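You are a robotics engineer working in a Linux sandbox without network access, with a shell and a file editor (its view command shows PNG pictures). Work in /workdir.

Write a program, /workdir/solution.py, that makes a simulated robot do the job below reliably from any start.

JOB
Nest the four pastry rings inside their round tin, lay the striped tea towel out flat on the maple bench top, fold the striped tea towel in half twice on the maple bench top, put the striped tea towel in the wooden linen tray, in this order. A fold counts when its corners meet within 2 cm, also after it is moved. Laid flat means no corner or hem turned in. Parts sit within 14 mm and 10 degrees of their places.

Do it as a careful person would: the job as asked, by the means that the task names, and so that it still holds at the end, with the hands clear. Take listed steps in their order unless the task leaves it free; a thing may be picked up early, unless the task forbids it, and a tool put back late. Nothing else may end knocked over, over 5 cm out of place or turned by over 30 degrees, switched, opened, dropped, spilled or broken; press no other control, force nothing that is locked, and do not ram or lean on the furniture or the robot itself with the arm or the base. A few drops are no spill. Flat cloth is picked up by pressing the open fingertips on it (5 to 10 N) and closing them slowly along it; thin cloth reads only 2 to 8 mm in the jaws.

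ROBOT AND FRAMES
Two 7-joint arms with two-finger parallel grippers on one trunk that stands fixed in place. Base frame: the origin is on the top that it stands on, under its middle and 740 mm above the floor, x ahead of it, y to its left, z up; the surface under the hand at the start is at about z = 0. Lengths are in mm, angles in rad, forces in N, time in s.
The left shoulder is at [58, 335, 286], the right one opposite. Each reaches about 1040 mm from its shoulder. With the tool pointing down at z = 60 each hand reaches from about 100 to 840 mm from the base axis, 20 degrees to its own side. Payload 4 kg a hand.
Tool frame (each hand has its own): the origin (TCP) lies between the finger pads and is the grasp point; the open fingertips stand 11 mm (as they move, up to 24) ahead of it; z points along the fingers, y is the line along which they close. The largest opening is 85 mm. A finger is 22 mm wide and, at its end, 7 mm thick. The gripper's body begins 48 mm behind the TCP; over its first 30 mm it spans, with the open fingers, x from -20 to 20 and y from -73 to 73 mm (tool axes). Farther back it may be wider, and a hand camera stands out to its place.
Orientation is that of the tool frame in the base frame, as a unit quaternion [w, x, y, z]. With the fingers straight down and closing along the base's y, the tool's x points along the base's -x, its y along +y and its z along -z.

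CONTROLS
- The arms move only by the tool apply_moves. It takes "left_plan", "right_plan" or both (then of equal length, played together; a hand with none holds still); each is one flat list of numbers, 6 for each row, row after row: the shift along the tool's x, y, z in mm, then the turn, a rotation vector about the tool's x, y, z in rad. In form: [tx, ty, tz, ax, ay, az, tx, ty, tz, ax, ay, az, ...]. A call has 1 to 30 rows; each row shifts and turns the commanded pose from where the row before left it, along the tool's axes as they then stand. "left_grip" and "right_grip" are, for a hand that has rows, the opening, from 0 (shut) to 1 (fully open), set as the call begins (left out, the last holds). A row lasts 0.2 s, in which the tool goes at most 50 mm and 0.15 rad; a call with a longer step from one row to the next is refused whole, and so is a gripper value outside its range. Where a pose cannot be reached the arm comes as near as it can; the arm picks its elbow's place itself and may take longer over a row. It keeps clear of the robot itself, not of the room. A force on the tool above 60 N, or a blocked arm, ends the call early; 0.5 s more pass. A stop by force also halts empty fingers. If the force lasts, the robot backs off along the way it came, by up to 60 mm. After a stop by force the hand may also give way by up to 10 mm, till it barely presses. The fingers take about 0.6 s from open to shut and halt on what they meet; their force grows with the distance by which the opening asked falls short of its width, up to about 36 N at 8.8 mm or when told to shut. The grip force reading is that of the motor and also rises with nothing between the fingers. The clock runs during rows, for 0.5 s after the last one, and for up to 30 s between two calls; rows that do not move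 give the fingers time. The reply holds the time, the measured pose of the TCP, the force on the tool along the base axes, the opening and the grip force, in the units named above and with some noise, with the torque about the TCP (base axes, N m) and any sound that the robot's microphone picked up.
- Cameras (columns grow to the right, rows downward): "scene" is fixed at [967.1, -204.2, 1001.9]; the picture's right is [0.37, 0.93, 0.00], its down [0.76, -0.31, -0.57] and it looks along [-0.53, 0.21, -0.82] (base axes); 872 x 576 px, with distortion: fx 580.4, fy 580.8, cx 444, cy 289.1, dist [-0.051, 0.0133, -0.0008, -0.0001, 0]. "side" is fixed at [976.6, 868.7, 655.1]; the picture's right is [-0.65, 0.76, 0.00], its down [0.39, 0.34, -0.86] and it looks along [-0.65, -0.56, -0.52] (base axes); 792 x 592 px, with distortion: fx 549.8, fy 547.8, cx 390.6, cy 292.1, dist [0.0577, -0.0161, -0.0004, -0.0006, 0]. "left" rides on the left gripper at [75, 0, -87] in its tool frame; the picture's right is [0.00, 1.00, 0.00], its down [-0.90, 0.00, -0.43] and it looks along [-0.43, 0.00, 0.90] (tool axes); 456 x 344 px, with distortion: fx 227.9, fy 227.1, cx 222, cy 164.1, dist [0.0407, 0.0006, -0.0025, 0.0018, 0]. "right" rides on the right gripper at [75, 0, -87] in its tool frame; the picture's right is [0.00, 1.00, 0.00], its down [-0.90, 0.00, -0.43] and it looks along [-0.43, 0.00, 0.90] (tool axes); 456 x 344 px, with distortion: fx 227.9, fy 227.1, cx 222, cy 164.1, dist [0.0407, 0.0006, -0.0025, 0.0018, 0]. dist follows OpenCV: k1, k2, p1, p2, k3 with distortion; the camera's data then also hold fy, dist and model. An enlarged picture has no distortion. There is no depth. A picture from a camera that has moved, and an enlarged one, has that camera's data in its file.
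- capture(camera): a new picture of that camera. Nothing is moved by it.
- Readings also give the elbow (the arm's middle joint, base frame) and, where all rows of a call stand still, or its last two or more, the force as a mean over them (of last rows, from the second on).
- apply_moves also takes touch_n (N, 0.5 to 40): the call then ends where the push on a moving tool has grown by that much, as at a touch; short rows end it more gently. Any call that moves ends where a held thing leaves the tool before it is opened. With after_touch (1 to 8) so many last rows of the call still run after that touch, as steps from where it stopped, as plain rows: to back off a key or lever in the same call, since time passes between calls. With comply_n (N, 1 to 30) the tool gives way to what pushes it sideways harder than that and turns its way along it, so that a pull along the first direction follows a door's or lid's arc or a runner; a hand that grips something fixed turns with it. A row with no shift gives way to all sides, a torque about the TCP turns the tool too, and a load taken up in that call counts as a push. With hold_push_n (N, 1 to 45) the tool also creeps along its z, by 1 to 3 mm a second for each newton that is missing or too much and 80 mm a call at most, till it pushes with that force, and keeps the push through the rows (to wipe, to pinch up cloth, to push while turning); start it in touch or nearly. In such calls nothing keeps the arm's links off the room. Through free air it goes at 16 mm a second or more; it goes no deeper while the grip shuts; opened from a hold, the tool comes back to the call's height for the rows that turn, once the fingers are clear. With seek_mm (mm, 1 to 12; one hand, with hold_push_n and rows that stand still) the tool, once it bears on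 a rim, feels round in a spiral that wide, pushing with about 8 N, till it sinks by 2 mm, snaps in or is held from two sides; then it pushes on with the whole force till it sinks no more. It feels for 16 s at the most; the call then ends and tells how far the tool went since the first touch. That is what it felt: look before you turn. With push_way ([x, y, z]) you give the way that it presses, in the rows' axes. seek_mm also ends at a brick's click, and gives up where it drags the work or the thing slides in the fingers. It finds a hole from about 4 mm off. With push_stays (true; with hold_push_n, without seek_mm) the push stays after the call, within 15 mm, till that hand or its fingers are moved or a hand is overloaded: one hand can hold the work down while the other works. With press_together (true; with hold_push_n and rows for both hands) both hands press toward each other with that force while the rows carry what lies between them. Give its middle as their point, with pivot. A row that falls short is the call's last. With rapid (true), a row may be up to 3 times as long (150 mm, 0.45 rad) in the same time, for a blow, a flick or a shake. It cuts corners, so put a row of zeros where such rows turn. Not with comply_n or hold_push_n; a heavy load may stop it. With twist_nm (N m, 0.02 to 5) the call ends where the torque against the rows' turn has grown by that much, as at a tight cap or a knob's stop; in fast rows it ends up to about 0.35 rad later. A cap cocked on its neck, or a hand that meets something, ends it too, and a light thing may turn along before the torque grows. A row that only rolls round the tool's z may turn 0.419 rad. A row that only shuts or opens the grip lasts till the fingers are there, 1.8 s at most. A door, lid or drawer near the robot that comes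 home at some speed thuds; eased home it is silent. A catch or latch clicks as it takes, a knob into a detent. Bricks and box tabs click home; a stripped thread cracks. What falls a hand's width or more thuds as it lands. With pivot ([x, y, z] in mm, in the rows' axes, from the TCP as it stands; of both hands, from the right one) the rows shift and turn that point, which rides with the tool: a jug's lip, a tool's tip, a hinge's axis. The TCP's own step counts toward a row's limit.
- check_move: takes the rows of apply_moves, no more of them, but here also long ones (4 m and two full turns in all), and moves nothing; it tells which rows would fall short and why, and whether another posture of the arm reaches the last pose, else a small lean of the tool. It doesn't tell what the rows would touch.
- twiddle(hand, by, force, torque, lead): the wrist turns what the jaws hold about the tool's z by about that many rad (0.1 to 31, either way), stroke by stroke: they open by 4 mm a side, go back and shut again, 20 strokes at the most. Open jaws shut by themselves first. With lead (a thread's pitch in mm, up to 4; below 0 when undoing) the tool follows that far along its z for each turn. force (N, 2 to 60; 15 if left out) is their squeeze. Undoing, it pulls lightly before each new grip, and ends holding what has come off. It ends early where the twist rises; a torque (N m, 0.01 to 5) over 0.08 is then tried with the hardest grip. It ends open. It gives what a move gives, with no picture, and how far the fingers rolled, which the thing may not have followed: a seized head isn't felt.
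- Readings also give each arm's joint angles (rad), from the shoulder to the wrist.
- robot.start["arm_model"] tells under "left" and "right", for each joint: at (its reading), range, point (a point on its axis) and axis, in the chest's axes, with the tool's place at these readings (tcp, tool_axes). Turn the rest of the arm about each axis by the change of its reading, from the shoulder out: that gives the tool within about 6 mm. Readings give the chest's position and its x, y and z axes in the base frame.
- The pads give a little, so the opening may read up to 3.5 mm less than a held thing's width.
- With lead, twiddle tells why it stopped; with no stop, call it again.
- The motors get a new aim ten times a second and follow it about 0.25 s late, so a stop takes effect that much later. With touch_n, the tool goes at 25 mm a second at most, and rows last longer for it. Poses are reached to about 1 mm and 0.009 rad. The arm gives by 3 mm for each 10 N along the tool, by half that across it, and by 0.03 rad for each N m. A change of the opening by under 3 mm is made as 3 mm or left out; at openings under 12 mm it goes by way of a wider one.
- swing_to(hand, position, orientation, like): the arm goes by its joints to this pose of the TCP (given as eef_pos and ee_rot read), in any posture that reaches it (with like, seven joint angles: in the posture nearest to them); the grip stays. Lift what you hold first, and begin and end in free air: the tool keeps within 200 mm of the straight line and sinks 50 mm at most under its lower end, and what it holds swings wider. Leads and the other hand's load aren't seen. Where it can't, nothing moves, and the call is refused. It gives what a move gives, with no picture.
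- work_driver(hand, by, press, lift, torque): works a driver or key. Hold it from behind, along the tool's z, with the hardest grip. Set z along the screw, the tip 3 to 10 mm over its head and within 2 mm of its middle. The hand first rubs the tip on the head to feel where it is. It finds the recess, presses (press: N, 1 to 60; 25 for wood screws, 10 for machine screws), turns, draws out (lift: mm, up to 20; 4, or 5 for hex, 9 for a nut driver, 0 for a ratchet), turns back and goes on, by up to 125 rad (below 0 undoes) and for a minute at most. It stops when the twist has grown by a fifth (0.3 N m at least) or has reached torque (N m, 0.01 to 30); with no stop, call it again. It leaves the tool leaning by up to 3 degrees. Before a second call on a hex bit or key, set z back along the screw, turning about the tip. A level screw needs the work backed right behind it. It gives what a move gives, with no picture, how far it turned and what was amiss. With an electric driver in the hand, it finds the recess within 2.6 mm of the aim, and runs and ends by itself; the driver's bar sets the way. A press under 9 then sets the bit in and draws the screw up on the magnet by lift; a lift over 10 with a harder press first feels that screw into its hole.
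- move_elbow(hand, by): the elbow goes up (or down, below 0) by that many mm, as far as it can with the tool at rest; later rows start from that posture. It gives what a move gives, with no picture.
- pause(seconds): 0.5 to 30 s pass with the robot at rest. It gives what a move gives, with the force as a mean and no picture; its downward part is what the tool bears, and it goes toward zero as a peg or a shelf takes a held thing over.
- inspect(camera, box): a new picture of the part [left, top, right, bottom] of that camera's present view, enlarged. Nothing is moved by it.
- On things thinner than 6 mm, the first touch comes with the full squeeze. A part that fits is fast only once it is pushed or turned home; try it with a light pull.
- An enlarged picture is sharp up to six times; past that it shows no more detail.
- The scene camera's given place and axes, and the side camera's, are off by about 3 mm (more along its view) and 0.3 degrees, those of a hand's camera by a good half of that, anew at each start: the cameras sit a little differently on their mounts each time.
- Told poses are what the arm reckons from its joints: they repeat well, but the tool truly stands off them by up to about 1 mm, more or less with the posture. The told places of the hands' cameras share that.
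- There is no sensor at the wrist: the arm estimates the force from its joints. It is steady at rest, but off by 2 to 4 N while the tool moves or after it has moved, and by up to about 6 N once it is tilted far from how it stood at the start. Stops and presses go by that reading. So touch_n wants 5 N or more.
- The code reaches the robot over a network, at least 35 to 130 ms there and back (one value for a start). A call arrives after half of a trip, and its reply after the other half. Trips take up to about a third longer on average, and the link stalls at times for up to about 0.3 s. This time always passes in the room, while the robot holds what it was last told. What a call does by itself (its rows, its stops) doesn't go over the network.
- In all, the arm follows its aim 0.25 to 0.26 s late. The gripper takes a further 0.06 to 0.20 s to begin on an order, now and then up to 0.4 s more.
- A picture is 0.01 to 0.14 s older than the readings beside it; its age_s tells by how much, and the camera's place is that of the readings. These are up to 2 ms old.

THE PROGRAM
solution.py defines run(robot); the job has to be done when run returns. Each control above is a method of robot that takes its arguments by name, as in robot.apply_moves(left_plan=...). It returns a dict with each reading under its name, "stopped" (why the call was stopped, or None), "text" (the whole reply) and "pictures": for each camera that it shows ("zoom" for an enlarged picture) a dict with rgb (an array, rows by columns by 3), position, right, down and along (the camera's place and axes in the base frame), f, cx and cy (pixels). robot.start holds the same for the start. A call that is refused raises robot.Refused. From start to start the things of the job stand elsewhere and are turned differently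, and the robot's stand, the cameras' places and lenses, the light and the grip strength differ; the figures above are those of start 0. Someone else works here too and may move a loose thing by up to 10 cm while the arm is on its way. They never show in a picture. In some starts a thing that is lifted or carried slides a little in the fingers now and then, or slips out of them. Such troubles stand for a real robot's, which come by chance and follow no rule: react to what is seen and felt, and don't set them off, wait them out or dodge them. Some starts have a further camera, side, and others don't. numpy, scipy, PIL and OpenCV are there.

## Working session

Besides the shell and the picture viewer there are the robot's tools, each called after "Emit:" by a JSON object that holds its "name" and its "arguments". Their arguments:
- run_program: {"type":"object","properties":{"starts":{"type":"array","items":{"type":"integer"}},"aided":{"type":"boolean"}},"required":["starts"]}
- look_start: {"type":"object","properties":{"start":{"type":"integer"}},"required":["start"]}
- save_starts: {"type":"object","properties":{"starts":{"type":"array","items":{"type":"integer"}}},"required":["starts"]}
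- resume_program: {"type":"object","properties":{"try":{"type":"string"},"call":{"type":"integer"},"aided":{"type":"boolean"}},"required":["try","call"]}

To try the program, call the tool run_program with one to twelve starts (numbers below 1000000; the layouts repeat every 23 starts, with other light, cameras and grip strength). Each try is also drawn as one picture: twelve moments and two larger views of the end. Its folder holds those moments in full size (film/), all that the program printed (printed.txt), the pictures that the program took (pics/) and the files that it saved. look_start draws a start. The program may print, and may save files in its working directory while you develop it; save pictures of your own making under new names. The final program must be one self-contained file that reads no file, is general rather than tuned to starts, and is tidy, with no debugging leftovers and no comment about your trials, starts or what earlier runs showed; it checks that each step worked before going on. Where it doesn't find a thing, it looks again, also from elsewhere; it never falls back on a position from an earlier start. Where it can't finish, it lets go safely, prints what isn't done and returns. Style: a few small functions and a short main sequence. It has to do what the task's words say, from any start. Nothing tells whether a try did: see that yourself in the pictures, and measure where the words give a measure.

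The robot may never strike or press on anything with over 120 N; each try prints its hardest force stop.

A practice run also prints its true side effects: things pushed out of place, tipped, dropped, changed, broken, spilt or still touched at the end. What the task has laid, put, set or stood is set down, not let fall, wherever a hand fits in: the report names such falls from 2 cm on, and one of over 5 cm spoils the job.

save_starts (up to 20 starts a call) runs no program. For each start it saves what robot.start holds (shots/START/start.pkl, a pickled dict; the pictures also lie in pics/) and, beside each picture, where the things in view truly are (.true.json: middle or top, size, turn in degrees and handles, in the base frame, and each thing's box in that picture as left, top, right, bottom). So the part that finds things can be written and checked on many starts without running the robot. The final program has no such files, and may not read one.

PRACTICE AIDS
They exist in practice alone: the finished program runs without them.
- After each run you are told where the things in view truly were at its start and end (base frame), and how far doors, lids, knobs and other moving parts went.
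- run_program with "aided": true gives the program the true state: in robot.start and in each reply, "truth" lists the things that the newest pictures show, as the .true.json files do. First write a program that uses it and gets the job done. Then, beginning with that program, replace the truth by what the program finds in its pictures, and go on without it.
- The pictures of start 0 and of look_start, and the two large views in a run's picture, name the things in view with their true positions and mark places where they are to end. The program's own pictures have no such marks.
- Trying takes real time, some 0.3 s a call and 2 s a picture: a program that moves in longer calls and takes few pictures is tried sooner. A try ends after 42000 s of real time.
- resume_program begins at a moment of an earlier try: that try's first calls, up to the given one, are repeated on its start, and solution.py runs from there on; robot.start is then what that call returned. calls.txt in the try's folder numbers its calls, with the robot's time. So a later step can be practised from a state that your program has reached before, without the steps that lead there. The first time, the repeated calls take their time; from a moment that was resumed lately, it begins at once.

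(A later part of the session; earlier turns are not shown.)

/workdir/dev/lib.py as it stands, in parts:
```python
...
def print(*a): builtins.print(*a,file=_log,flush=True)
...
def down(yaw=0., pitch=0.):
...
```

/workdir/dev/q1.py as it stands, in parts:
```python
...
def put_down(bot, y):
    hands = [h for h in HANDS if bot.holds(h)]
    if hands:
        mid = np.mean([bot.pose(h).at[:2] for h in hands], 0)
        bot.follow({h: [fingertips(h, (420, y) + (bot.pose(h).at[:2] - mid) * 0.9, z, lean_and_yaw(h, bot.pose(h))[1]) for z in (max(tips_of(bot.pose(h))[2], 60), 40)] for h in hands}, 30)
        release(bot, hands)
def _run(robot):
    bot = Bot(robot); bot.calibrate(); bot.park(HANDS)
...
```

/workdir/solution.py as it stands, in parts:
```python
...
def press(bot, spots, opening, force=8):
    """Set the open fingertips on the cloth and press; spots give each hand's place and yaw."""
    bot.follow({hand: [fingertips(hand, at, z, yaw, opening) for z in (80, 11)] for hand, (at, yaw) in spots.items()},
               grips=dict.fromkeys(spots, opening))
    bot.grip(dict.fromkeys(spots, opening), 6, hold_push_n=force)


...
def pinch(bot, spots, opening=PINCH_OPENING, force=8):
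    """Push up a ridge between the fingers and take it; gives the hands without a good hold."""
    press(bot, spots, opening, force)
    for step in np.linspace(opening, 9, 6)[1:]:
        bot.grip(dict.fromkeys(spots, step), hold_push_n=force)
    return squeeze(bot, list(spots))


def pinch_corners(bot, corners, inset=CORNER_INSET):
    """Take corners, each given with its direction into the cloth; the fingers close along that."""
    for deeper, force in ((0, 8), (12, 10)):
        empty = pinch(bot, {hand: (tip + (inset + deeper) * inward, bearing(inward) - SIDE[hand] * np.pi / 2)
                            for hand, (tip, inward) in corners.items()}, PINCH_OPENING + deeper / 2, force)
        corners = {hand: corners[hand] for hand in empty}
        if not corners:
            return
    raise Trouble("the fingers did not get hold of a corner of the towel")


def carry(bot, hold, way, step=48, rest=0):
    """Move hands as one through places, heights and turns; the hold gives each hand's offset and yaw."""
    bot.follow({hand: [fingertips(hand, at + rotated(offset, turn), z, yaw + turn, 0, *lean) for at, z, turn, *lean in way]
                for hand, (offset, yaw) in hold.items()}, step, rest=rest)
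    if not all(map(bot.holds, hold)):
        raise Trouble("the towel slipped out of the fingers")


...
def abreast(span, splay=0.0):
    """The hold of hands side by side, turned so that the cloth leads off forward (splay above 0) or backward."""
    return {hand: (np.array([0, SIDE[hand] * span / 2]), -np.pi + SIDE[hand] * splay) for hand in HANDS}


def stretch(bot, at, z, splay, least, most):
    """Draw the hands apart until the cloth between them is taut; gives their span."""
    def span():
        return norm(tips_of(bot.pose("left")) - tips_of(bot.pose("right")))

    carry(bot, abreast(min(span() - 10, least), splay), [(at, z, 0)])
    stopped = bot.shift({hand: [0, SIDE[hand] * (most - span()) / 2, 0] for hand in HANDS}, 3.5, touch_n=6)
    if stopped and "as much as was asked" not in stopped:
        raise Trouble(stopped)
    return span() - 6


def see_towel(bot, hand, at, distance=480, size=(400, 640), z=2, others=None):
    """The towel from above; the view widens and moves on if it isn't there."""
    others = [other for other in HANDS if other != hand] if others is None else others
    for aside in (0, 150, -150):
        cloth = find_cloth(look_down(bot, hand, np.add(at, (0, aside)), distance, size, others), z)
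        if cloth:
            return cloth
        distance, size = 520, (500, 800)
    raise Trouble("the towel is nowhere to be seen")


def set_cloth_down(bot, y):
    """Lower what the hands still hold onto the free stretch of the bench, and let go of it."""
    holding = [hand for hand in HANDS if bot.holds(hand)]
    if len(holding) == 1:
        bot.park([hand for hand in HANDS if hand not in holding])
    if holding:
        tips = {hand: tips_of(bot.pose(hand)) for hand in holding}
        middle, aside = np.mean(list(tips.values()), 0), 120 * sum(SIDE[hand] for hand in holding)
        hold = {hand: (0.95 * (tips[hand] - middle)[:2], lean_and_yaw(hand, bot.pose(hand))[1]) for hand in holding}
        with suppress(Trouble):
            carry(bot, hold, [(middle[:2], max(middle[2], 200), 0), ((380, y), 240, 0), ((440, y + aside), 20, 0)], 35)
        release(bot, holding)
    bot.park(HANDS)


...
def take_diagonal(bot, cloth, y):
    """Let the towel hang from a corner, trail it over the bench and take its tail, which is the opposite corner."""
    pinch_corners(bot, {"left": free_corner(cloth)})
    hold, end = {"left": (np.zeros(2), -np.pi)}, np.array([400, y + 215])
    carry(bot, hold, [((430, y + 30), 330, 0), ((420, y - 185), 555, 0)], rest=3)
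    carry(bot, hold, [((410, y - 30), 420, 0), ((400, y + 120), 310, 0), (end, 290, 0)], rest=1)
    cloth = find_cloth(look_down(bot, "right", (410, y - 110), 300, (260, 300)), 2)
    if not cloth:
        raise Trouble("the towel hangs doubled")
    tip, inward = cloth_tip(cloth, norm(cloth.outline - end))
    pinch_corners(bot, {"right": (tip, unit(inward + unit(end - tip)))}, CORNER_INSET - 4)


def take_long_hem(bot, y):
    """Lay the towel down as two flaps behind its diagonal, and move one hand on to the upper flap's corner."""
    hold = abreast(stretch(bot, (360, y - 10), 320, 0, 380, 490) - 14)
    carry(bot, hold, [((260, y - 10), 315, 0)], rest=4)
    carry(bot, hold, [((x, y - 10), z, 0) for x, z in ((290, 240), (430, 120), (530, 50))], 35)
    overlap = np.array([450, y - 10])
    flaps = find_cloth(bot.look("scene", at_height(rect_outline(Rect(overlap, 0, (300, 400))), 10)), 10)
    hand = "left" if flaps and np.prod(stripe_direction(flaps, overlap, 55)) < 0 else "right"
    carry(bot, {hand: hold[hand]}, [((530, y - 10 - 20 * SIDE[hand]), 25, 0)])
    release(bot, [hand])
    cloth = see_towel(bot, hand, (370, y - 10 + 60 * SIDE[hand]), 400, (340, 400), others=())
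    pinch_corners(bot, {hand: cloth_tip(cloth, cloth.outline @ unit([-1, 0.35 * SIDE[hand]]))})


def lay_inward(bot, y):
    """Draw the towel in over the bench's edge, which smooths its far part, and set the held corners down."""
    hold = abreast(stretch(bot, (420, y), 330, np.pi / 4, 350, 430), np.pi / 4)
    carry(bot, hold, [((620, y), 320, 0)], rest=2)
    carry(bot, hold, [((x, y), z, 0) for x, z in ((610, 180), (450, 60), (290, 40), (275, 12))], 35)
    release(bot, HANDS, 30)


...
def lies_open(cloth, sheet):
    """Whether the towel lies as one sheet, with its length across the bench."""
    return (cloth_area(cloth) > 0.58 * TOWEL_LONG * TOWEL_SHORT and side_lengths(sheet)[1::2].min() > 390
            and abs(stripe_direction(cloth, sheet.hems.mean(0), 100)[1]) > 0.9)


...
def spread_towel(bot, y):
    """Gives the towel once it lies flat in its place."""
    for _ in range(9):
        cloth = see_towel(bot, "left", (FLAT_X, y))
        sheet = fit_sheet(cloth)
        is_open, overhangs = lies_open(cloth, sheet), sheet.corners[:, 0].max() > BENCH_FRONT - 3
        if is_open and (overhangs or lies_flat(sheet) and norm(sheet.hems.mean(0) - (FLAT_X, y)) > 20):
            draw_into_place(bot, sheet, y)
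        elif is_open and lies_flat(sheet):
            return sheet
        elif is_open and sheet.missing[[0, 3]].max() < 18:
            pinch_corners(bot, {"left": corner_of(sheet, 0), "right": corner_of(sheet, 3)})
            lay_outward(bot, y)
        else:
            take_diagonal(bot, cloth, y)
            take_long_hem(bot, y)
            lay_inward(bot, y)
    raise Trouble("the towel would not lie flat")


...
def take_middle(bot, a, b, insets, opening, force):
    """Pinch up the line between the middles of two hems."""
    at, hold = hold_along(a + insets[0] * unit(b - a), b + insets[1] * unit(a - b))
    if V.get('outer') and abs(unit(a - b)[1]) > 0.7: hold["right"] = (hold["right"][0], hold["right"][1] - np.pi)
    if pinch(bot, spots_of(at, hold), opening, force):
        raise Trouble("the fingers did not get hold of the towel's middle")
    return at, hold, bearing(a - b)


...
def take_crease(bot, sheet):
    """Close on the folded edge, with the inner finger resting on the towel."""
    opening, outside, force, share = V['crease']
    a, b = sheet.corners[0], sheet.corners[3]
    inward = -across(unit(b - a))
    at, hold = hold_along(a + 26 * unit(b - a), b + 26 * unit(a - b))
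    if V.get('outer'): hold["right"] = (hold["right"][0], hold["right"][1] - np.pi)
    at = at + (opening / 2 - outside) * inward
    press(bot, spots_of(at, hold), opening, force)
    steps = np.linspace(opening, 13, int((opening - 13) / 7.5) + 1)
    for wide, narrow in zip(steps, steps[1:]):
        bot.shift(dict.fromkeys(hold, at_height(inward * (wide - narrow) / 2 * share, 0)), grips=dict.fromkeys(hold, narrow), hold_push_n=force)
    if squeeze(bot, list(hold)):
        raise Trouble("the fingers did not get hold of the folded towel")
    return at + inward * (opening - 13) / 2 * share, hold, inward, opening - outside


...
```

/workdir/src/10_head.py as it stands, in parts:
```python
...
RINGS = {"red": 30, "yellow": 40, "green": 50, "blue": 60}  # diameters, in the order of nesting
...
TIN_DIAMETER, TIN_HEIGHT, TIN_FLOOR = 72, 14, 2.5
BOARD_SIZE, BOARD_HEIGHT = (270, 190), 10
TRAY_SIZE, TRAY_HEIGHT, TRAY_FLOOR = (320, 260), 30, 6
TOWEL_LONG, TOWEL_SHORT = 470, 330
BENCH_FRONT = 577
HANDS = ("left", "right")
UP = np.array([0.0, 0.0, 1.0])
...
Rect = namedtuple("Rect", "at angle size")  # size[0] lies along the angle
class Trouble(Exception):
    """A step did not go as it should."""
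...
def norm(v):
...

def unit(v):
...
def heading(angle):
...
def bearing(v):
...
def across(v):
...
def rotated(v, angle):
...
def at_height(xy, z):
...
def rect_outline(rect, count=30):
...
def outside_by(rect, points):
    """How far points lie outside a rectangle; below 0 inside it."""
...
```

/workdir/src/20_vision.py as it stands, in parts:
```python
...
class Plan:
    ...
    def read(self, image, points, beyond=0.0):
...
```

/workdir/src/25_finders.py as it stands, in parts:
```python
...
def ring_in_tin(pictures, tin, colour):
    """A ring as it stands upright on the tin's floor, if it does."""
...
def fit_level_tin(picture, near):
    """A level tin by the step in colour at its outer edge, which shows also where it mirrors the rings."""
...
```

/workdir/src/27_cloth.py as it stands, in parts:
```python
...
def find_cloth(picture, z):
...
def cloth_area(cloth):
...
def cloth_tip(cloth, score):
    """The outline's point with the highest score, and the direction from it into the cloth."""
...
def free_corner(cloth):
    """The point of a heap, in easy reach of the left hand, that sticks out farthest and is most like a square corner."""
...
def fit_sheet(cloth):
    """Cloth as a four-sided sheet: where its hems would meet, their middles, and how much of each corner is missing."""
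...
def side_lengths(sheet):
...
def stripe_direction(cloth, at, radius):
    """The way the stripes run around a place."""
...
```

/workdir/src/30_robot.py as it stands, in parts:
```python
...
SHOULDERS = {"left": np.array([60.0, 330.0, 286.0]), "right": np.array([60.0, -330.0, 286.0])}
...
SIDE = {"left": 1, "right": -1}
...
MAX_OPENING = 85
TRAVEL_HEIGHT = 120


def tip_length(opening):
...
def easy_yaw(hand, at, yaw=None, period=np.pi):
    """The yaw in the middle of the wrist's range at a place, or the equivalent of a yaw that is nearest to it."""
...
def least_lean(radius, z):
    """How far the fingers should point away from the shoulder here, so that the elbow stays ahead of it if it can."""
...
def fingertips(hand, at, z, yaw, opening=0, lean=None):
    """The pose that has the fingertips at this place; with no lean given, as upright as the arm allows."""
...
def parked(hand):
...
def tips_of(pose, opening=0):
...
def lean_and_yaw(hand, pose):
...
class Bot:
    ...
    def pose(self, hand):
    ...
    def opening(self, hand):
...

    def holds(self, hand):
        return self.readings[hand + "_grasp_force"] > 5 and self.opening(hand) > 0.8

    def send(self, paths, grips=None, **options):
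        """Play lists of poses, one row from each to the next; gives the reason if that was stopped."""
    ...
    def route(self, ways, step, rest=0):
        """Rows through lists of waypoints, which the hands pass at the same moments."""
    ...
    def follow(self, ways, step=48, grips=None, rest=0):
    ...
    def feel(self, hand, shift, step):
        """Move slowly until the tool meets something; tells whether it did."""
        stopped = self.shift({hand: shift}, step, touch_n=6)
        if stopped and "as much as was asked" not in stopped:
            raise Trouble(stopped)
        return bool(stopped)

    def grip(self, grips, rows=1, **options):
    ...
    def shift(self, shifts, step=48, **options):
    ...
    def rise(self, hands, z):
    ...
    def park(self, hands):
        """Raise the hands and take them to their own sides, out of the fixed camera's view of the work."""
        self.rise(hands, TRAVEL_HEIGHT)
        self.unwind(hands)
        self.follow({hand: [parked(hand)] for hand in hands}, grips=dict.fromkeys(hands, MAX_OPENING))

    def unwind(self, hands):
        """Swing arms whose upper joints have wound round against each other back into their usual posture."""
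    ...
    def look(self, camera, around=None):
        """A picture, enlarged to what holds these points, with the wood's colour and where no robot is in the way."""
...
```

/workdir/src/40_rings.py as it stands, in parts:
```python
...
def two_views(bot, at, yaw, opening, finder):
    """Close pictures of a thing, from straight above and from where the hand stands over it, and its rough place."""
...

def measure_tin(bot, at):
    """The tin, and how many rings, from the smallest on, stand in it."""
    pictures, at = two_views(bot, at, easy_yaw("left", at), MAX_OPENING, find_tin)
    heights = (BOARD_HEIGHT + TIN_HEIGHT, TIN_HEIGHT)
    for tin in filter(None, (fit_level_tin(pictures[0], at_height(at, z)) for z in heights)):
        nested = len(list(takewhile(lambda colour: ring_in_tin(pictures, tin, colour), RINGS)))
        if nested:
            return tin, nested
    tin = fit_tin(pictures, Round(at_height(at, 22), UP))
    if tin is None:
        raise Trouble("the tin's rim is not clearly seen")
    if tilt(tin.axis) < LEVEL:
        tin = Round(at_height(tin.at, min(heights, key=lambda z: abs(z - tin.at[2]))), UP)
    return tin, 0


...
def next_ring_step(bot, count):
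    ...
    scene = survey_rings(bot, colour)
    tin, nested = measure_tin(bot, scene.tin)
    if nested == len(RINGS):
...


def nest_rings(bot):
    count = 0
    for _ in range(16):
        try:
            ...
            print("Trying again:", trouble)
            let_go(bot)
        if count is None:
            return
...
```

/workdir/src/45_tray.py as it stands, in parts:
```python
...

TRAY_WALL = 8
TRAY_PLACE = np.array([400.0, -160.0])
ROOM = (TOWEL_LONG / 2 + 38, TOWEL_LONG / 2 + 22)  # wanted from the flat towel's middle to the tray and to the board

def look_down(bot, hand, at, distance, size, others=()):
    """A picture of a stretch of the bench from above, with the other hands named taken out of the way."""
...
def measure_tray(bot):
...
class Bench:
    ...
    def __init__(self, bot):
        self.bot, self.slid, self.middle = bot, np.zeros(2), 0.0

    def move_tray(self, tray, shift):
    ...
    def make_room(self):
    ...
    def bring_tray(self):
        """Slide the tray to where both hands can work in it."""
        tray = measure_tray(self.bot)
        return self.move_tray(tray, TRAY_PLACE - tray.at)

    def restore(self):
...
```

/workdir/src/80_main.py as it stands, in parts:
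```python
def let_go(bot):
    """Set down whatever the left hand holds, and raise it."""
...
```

View /workdir/v/a.png

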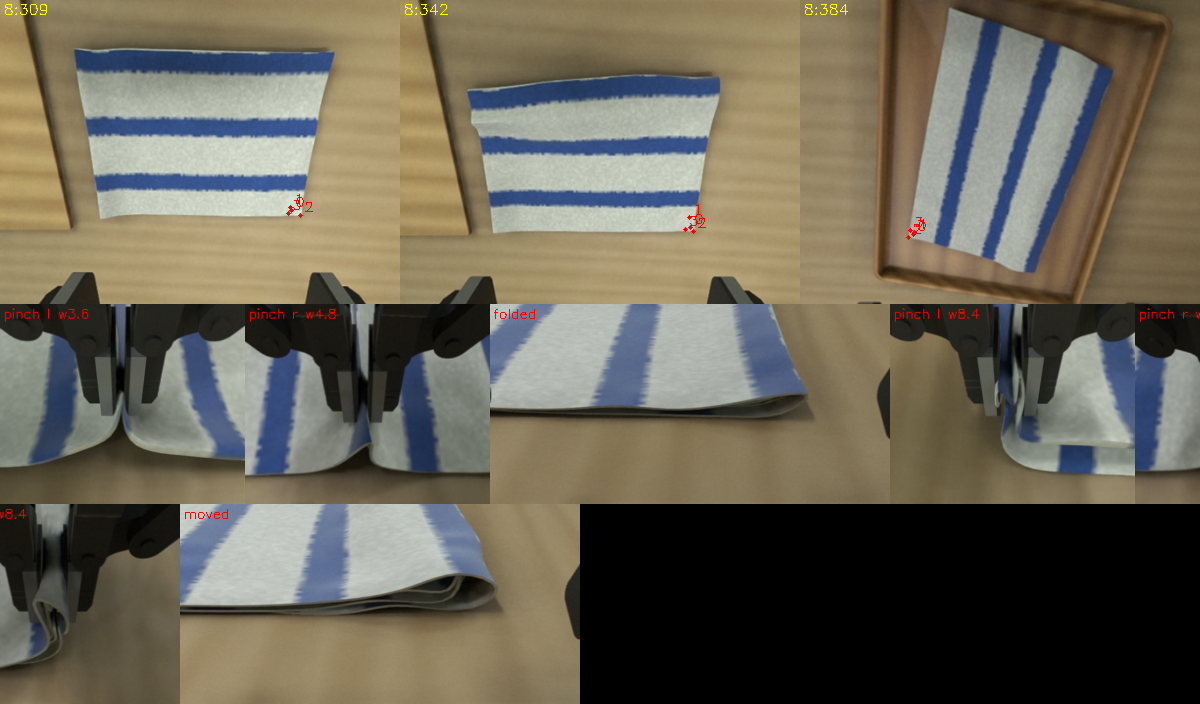

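```bash
cd /workdir; cp -r src /tmp/src_024; python3 - <<'E'
import re
def sub(path, old, new):
    s=open(path).read(); assert s.count(old)==1,(path,old,s.count(old)); open(path,'w').write(s.replace(old,new))
# rings: the tin's height comes from whether it stands on the board
sub('src/40_rings.py','''def measure_tin(bot, at):
    """The tin, and how many rings, from the smallest on, stand in it."""
    pictures, at = two_views(bot, at, easy_yaw("left", at), MAX_OPENING, find_tin)
    heights = (BOARD_HEIGHT + TIN_HEIGHT, TIN_HEIGHT)
    for tin in filter(None, (fit_level_tin(pictures[0], at_height(at, z)) for z in heights)):
        nested = len(list(takewhile(lambda colour: ring_in_tin(pictures, tin, colour), RINGS)))
        if nested:
            return tin, nested
''','''def measure_tin(bot, scene):
    """The tin, and how many rings, from the smallest on, stand in it."""
    pictures, at = two_views(bot, scene.tin, easy_yaw("left", scene.tin), MAX_OPENING, find_tin)
    heights = (BOARD_HEIGHT + TIN_HEIGHT, TIN_HEIGHT)
    if outside_by(scene.board, scene.tin) > TIN_DIAMETER / 4:
        heights = heights[::-1]
    for tin in filter(None, (fit_level_tin(pictures[0], at_height(at, z)) for z in heights)):
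        nested = len(list(takewhile(lambda colour: ring_in_tin(pictures, tin, colour), RINGS)))
        if nested:
            return tin, nested
''')
sub('src/40_rings.py','measure_tin(bot, scene.tin)','measure_tin(bot, scene)')
sub('src/40_rings.py','''def nest_rings(bot):
''','''def let_go_of_ring(bot):
    """Set down whatever the left hand holds, and raise it."""
    if bot.holds("left"):
        with suppress(Trouble):
            bot.feel("left", -bot.pose("left").at[2] * UP, 3)
    bot.grip({"left": bot.opening("left") + 12})
    bot.shift({"left": max(TRAVEL_HEIGHT - bot.pose("left").at[2], 0) * UP})


def nest_rings(bot):
''')
sub('src/40_rings.py','            let_go(bot)\n','            let_go_of_ring(bot)\n')
s=open('src/40_rings.py').read().rstrip('\n')+'\n\n\n'; open('src/40_rings.py','w').write(s)
sub('src/30_robot.py','''        self.rise(hands, TRAVEL_HEIGHT)
        self.unwind(hands)
        self.follow({hand: [parked(hand)] for hand in hands}, grips=dict.fromkeys(hands, MAX_OPENING))
''','''        if hands:
            self.rise(hands, TRAVEL_HEIGHT)
            self.unwind(hands)
            self.follow({hand: [parked(hand)] for hand in hands}, grips=dict.fromkeys(hands, MAX_OPENING))
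''')
sub('src/30_robot.py','''    def holds(self, hand):''','''    def has_time(self):
        return self.readings["t"] < PATIENCE

    def holds(self, hand):''')
sub('src/30_robot.py','TRAVEL_HEIGHT = 120\n','TRAVEL_HEIGHT = 120\nPATIENCE = 1200  # seconds after which a step that went wrong is not begun again\n')
sub('src/45_tray.py','TRAY_PLACE = np.array([400.0, -160.0])\n','')
sub('src/45_tray.py','''        self.bot, self.slid, self.middle = bot, np.zeros(2), 0.0
''','''        self.bot, self.slid, self.middle = bot, np.zeros(2), EASY_Y

    @property
    def folding_y(self):
        return np.clip(EASY_Y, self.middle - 95, self.middle + 95)
''')
sub('src/45_tray.py','TRAY_WALL = 8\n','TRAY_WALL = 8\nEASY_Y = 105  # where across the bench both hands work best together\n')
sub('src/45_tray.py','''        """Slide the tray to where both hands can work in it."""
        tray = measure_tray(self.bot)
        return self.move_tray(tray, TRAY_PLACE - tray.at)
''','''        """Slide the tray beside the folded towel, where both hands can work in it."""
        tray, place = measure_tray(self.bot), np.array([395, self.folding_y - 310])
        for _ in range(3):
            if norm(place - tray.at) < 25:
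                return tray
            try:
                tray = self.move_tray(tray, place - tray.at)
            except Trouble:
                tray = measure_tray(self.bot)
        raise Trouble("the tray would not come within reach of both hands")
''')
s=open('src/45_tray.py').read().rstrip('\n')+'\n\n\n'; open('src/45_tray.py','w').write(s)
E
cat > src/50_towel.py <<'E'
# ---------------------------------------------------------------- handling cloth

Pinch = namedtuple("Pinch", "opening force thinnest thickest")  # with the openings that tell of a good hold

CORNER_PINCHES = (Pinch(56, 8, 1.4, 7), Pinch(62, 10, 1.4, 7))
SHEET_PINCH, DOUBLED_PINCH, CREASE_PINCH = Pinch(42, 8, 1.4, 7), Pinch(44, 18, 2.65, 7), Pinch(80, 14, 4, 14)
CORNER_INSET = 42


def level_lean(hand, at, yaw):
    """The lean that the arm needs at a place on the bench, taken so that both fingertips stay level."""
    out = at - SHOULDERS[hand][:2]
    share = heading(yaw) @ unit(out)
    return heading(yaw) * least_lean(norm(out), 0) / np.copysign(max(abs(share), 0.5), share)


def press(bot, spots, opening, force):
    """Set the open fingertips on the cloth and press; spots give each hand's place and yaw."""
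    bot.follow({hand: [fingertips(hand, at, 80, yaw, opening),
                       fingertips(hand, at, V.get('z', 11), yaw, opening, level_lean(hand, at, yaw))]
                for hand, (at, yaw) in spots.items()}, grips=dict.fromkeys(spots, opening))
    bot.grip(dict.fromkeys(spots, opening), 6, hold_push_n=force)


def work_fingers(bot, hands, first, last, force, still=(0, 0)):
    """Close or open the fingers slowly along the cloth; the finger on the side that `still` points to stays put."""
    openings = np.linspace(first, last, 1 + max(5, int(np.ceil(abs(first - last) / 9.5))))
    for before, after in zip(openings, openings[1:]):
        bot.shift(dict.fromkeys(hands, at_height(still, 0) * (before - after) / 2),
                  grips=dict.fromkeys(hands, after), hold_push_n=force)


def pinch(bot, spots, kind, still=(0, 0)):
    """Push up a ridge between the fingers and take it; gives the hands without a good hold."""
    hands = list(spots)
    press(bot, spots, kind.opening, kind.force)
    work_fingers(bot, hands, kind.opening, max(kind.thickest, 9), kind.force, still)
    bot.shift(dict.fromkeys(hands, (3 + kind.force / 4) * UP))
    bot.grip(dict.fromkeys(hands, 0))
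    for _ in range(2):
        jammed = [hand for hand in hands if bot.opening(hand) > kind.thickest]
        if jammed:
            bot.grip({hand: bot.opening(hand) + 5 for hand in jammed})
            bot.grip(dict.fromkeys(jammed, 0))
    bot.shift(dict.fromkeys(hands, 20 * UP))
    return [hand for hand in hands if not bot.holds(hand) or bot.opening(hand) < kind.thinnest]


def pinch_corners(bot, corners, inset=CORNER_INSET):
    """Take corners, each given with its direction into the cloth; the fingers close along that."""
    for deeper, kind in zip((0, 12), CORNER_PINCHES):
        empty = pinch(bot, {hand: (tip + (inset + deeper) * inward, bearing(inward) - SIDE[hand] * np.pi / 2)
                            for hand, (tip, inward) in corners.items()}, kind)
        corners = {hand: corners[hand] for hand in empty}
        if not corners:
            return
    raise Trouble("the fingers did not get hold of a corner of the towel")


def carry(bot, hold, way, step=48, rest=0, lean=None):
    """Move hands as one through places, heights and turns; the hold gives each hand's offset and yaw."""
    bot.follow({hand: [fingertips(hand, at + rotated(offset, turn), z, yaw + turn, 0, lean) for at, z, turn in way]
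                for hand, (offset, yaw) in hold.items()}, step, rest=rest)
    if not all(map(bot.holds, hold)):
        raise Trouble("the towel slipped out of the fingers")


def release(bot, hands, opening=40):
    bot.grip(dict.fromkeys(hands, opening))
    bot.shift({hand: -70 * bot.pose(hand).axes[:, 2] for hand in hands}, 25)


def abreast(span, splay=0.0):
    """The hold of hands side by side, turned so that the cloth leads off forward (splay above 0) or backward."""
    return {hand: (np.array([0, SIDE[hand] * span / 2]), -np.pi + SIDE[hand] * splay) for hand in HANDS}


def spots_of(hold, at, turn=0.0):
    return {hand: (at + rotated(offset, turn), yaw + turn) for hand, (offset, yaw) in hold.items()}


def stretch(bot, at, z, splay, least, most):
    """Draw the hands apart until the cloth between them is taut; gives their span."""
    def span():
        return norm(tips_of(bot.pose("left")) - tips_of(bot.pose("right")))

    carry(bot, abreast(min(span() - 10, least), splay), [(at, z, 0)])
    stopped = bot.shift({hand: [0, SIDE[hand] * (most - span()) / 2, 0] for hand in HANDS}, 3.5, touch_n=6)
    if stopped and "as much as was asked" not in stopped:
        raise Trouble(stopped)
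    return span() - 6


def slide_cloth(bot, span, start, goal, widen):
    """Press on cloth with both hands and slide it from one place and turn to another, smoothing it sideways."""
    press(bot, spots_of(abreast(span), *start), 40, 8)
    bot.send(bot.route({hand: [fingertips(hand, at, tips_of(bot.pose(hand), 40)[2], yaw, 40, level_lean(hand, at, yaw))]
                        for hand, (at, yaw) in spots_of(abreast(span + widen), *goal).items()}, 8), hold_push_n=8)
    bot.shift(dict.fromkeys(HANDS, 8 * UP))
    release(bot, HANDS, 50)


def see_towel(bot, hand, at, distance=480, size=(400, 640), z=2, others=None):
    """The towel from above; the view widens and moves on if it isn't there."""
    others = [other for other in HANDS if other != hand] if others is None else others
    for aside in (0, 150, -150):
        cloth = find_cloth(look_down(bot, hand, np.add(at, (0, aside)), distance, size, others), z)
        if cloth:
            return cloth
        distance, size = 520, (500, 800)
    raise Trouble("the towel is nowhere to be seen")


def set_cloth_down(bot, y):
    """Lower what the hands still hold onto the free stretch of the bench, and let go of it."""
    for _ in range(2):
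        tips = {hand: tips_of(bot.pose(hand)) for hand in HANDS if bot.holds(hand)}
        if tips:
            with suppress(Trouble):
                bot.park([hand for hand in HANDS if hand not in tips])
            middle = np.mean(list(tips.values()), 0)
            hold = {hand: (0.95 * (tips[hand] - middle)[:2], lean_and_yaw(hand, bot.pose(hand))[1]) for hand in tips}
            with suppress(Trouble):
                carry(bot, hold, [(middle[:2], max(middle[2], 240), 0), ((340, y), 240, 0), ((470, y), 25, 0)], 35)
                release(bot, hold)
    for hand in filter(bot.holds, HANDS):
        with suppress(Trouble):
            bot.feel(hand, (25 - tips_of(bot.pose(hand))[2]) * UP, 5)
        release(bot, [hand])
    with suppress(Trouble):
        bot.park(HANDS)


# ---------------------------------------------------------------- spreading the towel

FLAT_X = BENCH_FRONT - 12 - TOWEL_SHORT / 2  # the middle of the flat towel


def take_diagonal(bot, cloth, y):
    """Let the towel hang from a corner, trail it over the bench and take its tail, which is the opposite corner."""
    pinch_corners(bot, {"left": free_corner(cloth, y)})
    hold, end = {"left": (np.zeros(2), -np.pi)}, np.array([400, y + 215])
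    carry(bot, hold, [((430, y + 30), 330, 0), ((420, y - 185), 555, 0)], rest=3)
    carry(bot, hold, [((410, y - 30), 420, 0), ((400, y + 120), 310, 0), (end, 290, 0)], rest=1)
    cloth = find_cloth(look_down(bot, "right", (410, y - 110), 300, (260, 300)), 2)
    if not cloth:
        raise Trouble("the towel hangs doubled")
    tip, inward = cloth_tip(cloth, norm(cloth.outline - end))
    pinch_corners(bot, {"right": (tip, unit(inward + unit(end - tip)))}, CORNER_INSET - 4)


def take_long_hem(bot, y):
    """Lay the towel down as two flaps behind its diagonal, and move one hand on to the upper flap's corner."""
    hold = abreast(stretch(bot, (360, y - 10), 320, 0, 380, 490) - 14)
    carry(bot, hold, [((260, y - 10), 315, 0)], rest=4)
    carry(bot, hold, [((x, y - 10), z, 0) for x, z in ((290, 240), (430, 120), (530, 50))], 35)
    overlap = np.array([450, y - 10])
    flaps = find_cloth(bot.look("scene", at_height(rect_outline(Rect(overlap, 0, (300, 400))), 10)), 10)
    hand = "left" if flaps and np.prod(stripe_direction(flaps, overlap, 55)) < 0 else "right"
    carry(bot, {hand: hold[hand]}, [((530, y - 10 - 20 * SIDE[hand]), 25, 0)])
    release(bot, [hand])
    cloth = see_towel(bot, hand, (370, y - 10 + 60 * SIDE[hand]), 400, (340, 400), others=())
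    pinch_corners(bot, {hand: cloth_tip(cloth, cloth.outline @ unit([-1, 0.35 * SIDE[hand]]))})


def lay_inward(bot, y):
    """Draw the towel in over the bench's edge, which smooths its far part, and set the held corners down."""
    hold = abreast(stretch(bot, (420, y), 330, np.pi / 4, 350, 430), np.pi / 4)
    carry(bot, hold, [((620, y), 320, 0)], rest=2)
    carry(bot, hold, [((x, y), z, 0) for x, z in ((610, 180), (450, 60), (290, 40), (275, 12))], 35)
    release(bot, HANDS, 30)


def corner_of(sheet, k):
    corner = sheet.corners[k]
    return corner, unit(unit(sheet.hems[k] - corner) + unit(sheet.hems[k - 1] - corner))


def lay_outward(bot, sheet, y):
    """Lift the towel by its far corners and draw it outward until they hang free beyond the bench's edge."""
    pinch_corners(bot, {"left": corner_of(sheet, 0), "right": corner_of(sheet, 3)})
    hold = abreast(stretch(bot, (420, y), 330, -np.pi / 4, 350, 430), -np.pi / 4)
    carry(bot, hold, [((250, y), 345, 0)], rest=3)
    carry(bot, hold, [((x, y), z, 0) for x, z in ((270, 285), (420, 140), (540, 50), (BENCH_FRONT + 25, 8))], 35)
    release(bot, HANDS)


def draw_into_place(bot, sheet, y):
    near, turn = sheet.corners[1:3].mean(0), bearing(sheet.corners[1] - sheet.corners[2]) - np.pi / 2
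    slide_cloth(bot, 320, (near + 32 * heading(turn), turn), (np.array([FLAT_X - TOWEL_SHORT / 2 + 32, y]), 0), 8)


def smooth_corner(bot, sheet, k):
    """Stroke a pleat out of a corner by opening the fingers over it."""
    hand, (corner, inward), missing = HANDS[k // 2], corner_of(sheet, k), min(sheet.missing[k], 22)
    press(bot, {hand: (corner + (missing + 33) * inward, easy_yaw(hand, corner, bearing(inward) + np.pi / 2))}, 36, 7)
    work_fingers(bot, [hand], 36, 52 + missing, 7, inward)
    bot.shift({hand: 60 * UP})


def lies_open(cloth, sheet):
    """Whether the towel lies as one sheet, with its length across the bench."""
    return (cloth_area(cloth) > 0.58 * TOWEL_LONG * TOWEL_SHORT and side_lengths(sheet)[1::2].min() > 390
            and abs(stripe_direction(cloth, sheet.hems.mean(0), 100)[1]) > 0.9)


def lies_square(sheet, size, slack):
    return sheet.missing.max() < slack and np.abs(side_lengths(sheet) - np.tile(size, 2)).max() < slack + 3


def spread_towel(bot, y):
    """Gives the towel once it lies flat in its place."""
    strokes = 0
    while bot.has_time():
        cloth = see_towel(bot, "left", (FLAT_X, y))
        sheet = fit_sheet(cloth)
        is_open, is_flat = lies_open(cloth, sheet), lies_square(sheet, (TOWEL_SHORT, TOWEL_LONG), 10)
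        overhangs, astray = sheet.corners[:, 0].max() > BENCH_FRONT + 2, norm(sheet.hems.mean(0) - (FLAT_X, y)) > 20
        if is_open and (overhangs or hidden_by_edge(sheet) or is_flat and astray):
            draw_into_place(bot, sheet, y)
        elif is_open and is_flat:
            return sheet
        elif is_open and strokes and sheet.missing.max() > 8:
            smooth_corner(bot, sheet, np.argmax(sheet.missing))
            strokes -= 1
        elif is_open and sheet.missing[[0, 3]].max() < 18:
            lay_outward(bot, sheet, y)
            strokes = 2
        else:
            take_diagonal(bot, cloth, y)
            take_long_hem(bot, y)
            lay_inward(bot, y)
            strokes = 0
    raise Trouble("the towel would not lie flat")


# ---------------------------------------------------------------- folding the towel

DOUBLED_SIZE, FOLDED_SIZE = (TOWEL_SHORT + 3, TOWEL_LONG / 2), (TOWEL_SHORT / 2 + 2, TOWEL_LONG / 2 + 3)


def hold_along(a, b, insets):
    """The middle between the left hand near a and the right one near b, and their hold on a ridge that joins them."""
    a, b, yaw = a + insets[0] * unit(b - a), b + insets[1] * unit(a - b), bearing(a - b) - np.pi
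    return (a + b) / 2, {"left": ((a - b) / 2, yaw), "right": ((b - a) / 2, yaw)}


def lay_doubled(bot, hold, length, ridge, way, turn, floor=0, run_up=35, slant=0):
    """Lower cloth that hangs from a ridge, drawing it along until the ridge is at its place, and let go.

    Fingers that slant back along the cloth bend it less, so that its layers end level with each other."""
    start, low = ridge - way * (length + run_up), floor + 9 + 18 * slant
    lean = -slant * way if slant else None
    carry(bot, hold, [(start, floor + length + 20, turn)], 35, 4, lean)
    carry(bot, hold, [(start + 10 * way, floor + length, turn), (ridge - 25 * way, max(floor + 22, low + 5), turn),
                      (ridge, low, turn)], 25, 0, lean)
    release(bot, hold, 24)


def fold(bot, ends, insets, kind, length, middle, direction, slant=0):
    """Lift the towel by the line between two hems' middles and lay it down doubled; gives it as it then lies."""
    at, hold = hold_along(*ends, insets)
    if pinch(bot, spots_of(hold, at), kind):
        raise Trouble("the fingers did not get hold of the towel's middle")
    carry(bot, hold, [(at, 0.7 * length, 0)], 30)
    way, turn = heading(direction), (direction - bearing(ends[0] - ends[1])) % np.pi - np.pi / 2
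    lay_doubled(bot, hold, length, middle + way * (length / 2 - 10), way, turn, slant=slant)


def fold_across(bot, sheet, y):
    middle = np.array([FLAT_X, y])
    fold(bot, sheet.hems[[3, 1]], (18, 18), SHEET_PINCH, TOWEL_LONG / 2, middle, np.pi / 2)
    sheet = fit_sheet(see_towel(bot, "left", middle, 480, (400, 340), 5))
    if not lies_square(sheet, DOUBLED_SIZE, 12):
        raise Trouble("the corners of the first fold do not meet")
    return sheet


def fold_along(bot, sheet, y):
    middle = np.array([290, y + 10])
    fold(bot, sheet.hems[[0, 2]], (24, 26), DOUBLED_PINCH, TOWEL_SHORT / 2, middle, -0.17, 1.05)
    sheet = fit_sheet(see_towel(bot, "left", middle, 350, (280, 360), 7))
    if not lies_square(sheet, FOLDED_SIZE, 14):
        raise Trouble("the corners of the second fold do not meet")
    return sheet


# ---------------------------------------------------------------- the towel into the tray

def take_crease(bot, sheet):
    """Push the folded edge up against a finger that rests on the towel, so that no layer slides, and take it."""
    at, hold = hold_along(sheet.corners[0], sheet.corners[3], (26, 26))
    inward = across(unit(sheet.corners[0] - sheet.corners[3]))
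    at = at + (CREASE_PINCH.opening / 2 - 8) * inward
    if pinch(bot, spots_of(hold, at), CREASE_PINCH, inward):
        raise Trouble("the fingers did not get hold of the folded towel")
    return at + (CREASE_PINCH.opening - CREASE_PINCH.thickest) / 2 * inward, hold, inward


def move_folded(bot, sheet, middle, direction, floor, high):
    at, hold, inward = take_crease(bot, sheet)
    length, way, turn = TOWEL_SHORT / 2 - CREASE_PINCH.opening + 28, heading(direction), direction - bearing(-inward)
    ridge = middle + way * (length - 12 - TOWEL_SHORT / 4)
    over, start = at + 0.7 * length * inward, ridge - way * (length + 15)
    carry(bot, hold, [(at + 0.45 * length * inward, 0.6 * length, 0)]
          + [(over + (start - over) * t, length + high + 20, turn * t) for t in np.linspace(0, 1, 5)], 30)
    lay_doubled(bot, hold, length, ridge, way, turn, floor, 15)


def lay_in_tray(bot, sheet, tray):
    direction = tray.angle - np.pi / 2
    move_folded(bot, sheet, tray.at, direction, TRAY_FLOOR, TRAY_HEIGHT)
    for attempt in range(3):
        sheet = fit_sheet(see_towel(bot, "right", tray.at, 400, (340, 340), TRAY_FLOOR + 7))
        middle, turn = sheet.hems.mean(0), bearing(sheet.hems[3] - sheet.hems[1]) - np.pi / 2
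        if not lies_square(sheet, FOLDED_SIZE[::-1], 30):
            pinch(bot, {"right": (middle, turn - np.pi / 2)}, DOUBLED_PINCH)
            raise Trouble("the towel did not stay folded in the tray")
        if norm(middle - tray.at) < 8 and abs(turn - direction) < 0.09 and (attempt or not V.get('slide')):
            return
        lead = np.copysign(35, (tray.at - middle) @ heading(direction))
        slide_cloth(bot, 156, (middle + lead * heading(turn), turn), (tray.at + lead * heading(direction), direction), 0)
    raise Trouble("the towel would not lie in the middle of the tray")


def put_towel_away(bot, bench):
    while True:
        try:
            bench.make_room()
            sheet = spread_towel(bot, bench.middle)
            sheet = fold_across(bot, sheet, bench.folding_y)
            sheet = fold_along(bot, sheet, bench.folding_y)
            return lay_in_tray(bot, sheet, bench.bring_tray())
        except Trouble as trouble:
            set_cloth_down(bot, bench.folding_y)
            if not bot.has_time():
                raise
            print("Beginning again with the towel:", trouble)


E
grep -n "overhangs" /tmp/src_024/50_towel.py; grep -a -h SEEN runs/023_start7/log.txt runs/023_start10/log.txt | grep -a 'area [01].[0189]' | cut -c1-260
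```

```text
181:        is_open, overhangs = lies_open(cloth, sheet), sheet.corners[:, 0].max() > BENCH_FRONT - 3
182:        if is_open and (overhangs or lies_flat(sheet) and norm(sheet.hems.mean(0) - (FLAT_X, y)) > 20):
[169|217] SEEN open 0.3 top 312 area 0.15 miss [1,0,1,4] len [184,45,205,183] pairs 348,348 all 435 T [[378,283,37],[415,-61,1],[288,93,1],[400,277,274]] S [[481,113],[305,165],[296,121],[406,-51]]
[208|280] SEEN open 0.94 top 29 area 0.96 miss [0,21,11,3] len [326,444,330,472] pairs 472,420 all 562 T [[566,295,4],[565,-177,4],[240,-163,4],[254,257,1]] S [[566,294],[241,273],[235,-170],[565,-178]]
[227|314] SEEN open 0.82 top 9 area 0.80 miss [0,4,5,1] len [258,471,261,469] pairs 457,467 all 543 T [[578,280,-63],[592,-177,-61],[317,-179,3],[318,288,2]] S [[576,286],[318,290],[316,-180],[577,-183]]
[233|326] SEEN open 1.0 top 9 area 1.03 miss [6,6,6,2] len [338,473,334,471] pairs 464,469 all 573 T [[572,280,1],[566,-184,8],[237,-185,3],[239,284,2]] S [[574,284],[236,286],[234,-187],[569,-187]]
[239|335] SEEN open 1.0 top 10 area 1.03 miss [6,5,7,5] len [337,473,334,473] pairs 464,468 all 573 T [[572,280,1],[566,-184,9],[238,-186,2],[238,282,2]] S [[574,284],[237,284],[236,-189],[570,-189]]
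[245|345] SEEN open 0.99 top 9 area 1.02 miss [5,4,7,5] len [335,471,332,472] pairs 462,468 all 572 T [[571,280,1],[563,-182,9],[236,-184,1],[238,284,2]] S [[573,284],[237,286],[234,-186],[565,-188]]
[145|171] SEEN open 0.27 top 311 area 0.14 miss [95,0,0,4] len [348,78,242,95] pairs 198,360 all 410 T [[451,264,49],[527,88,1],[301,151,1],[396,365,274]] S [[626,158],[294,260],[302,183],[533,139]]
[210|281] SEEN open 1.0 top 11 area 1.02 miss [15,4,8,3] len [332,475,336,467] pairs 470,452 all 569 T [[246,368,1],[239,-102,1],[569,-100,3],[575,352,1]] S [[578,365],[246,371],[232,-104],[569,-101]]
[216|292] SEEN open 0.98 top 10 area 1.01 miss [14,4,6,4] len [330,468,334,467] pairs 467,451 all 569 T [[240,371,1],[233,-96,1],[563,-97,3],[571,354,1]] S [[571,368],[241,373],[229,-95],[563,-98]]
```

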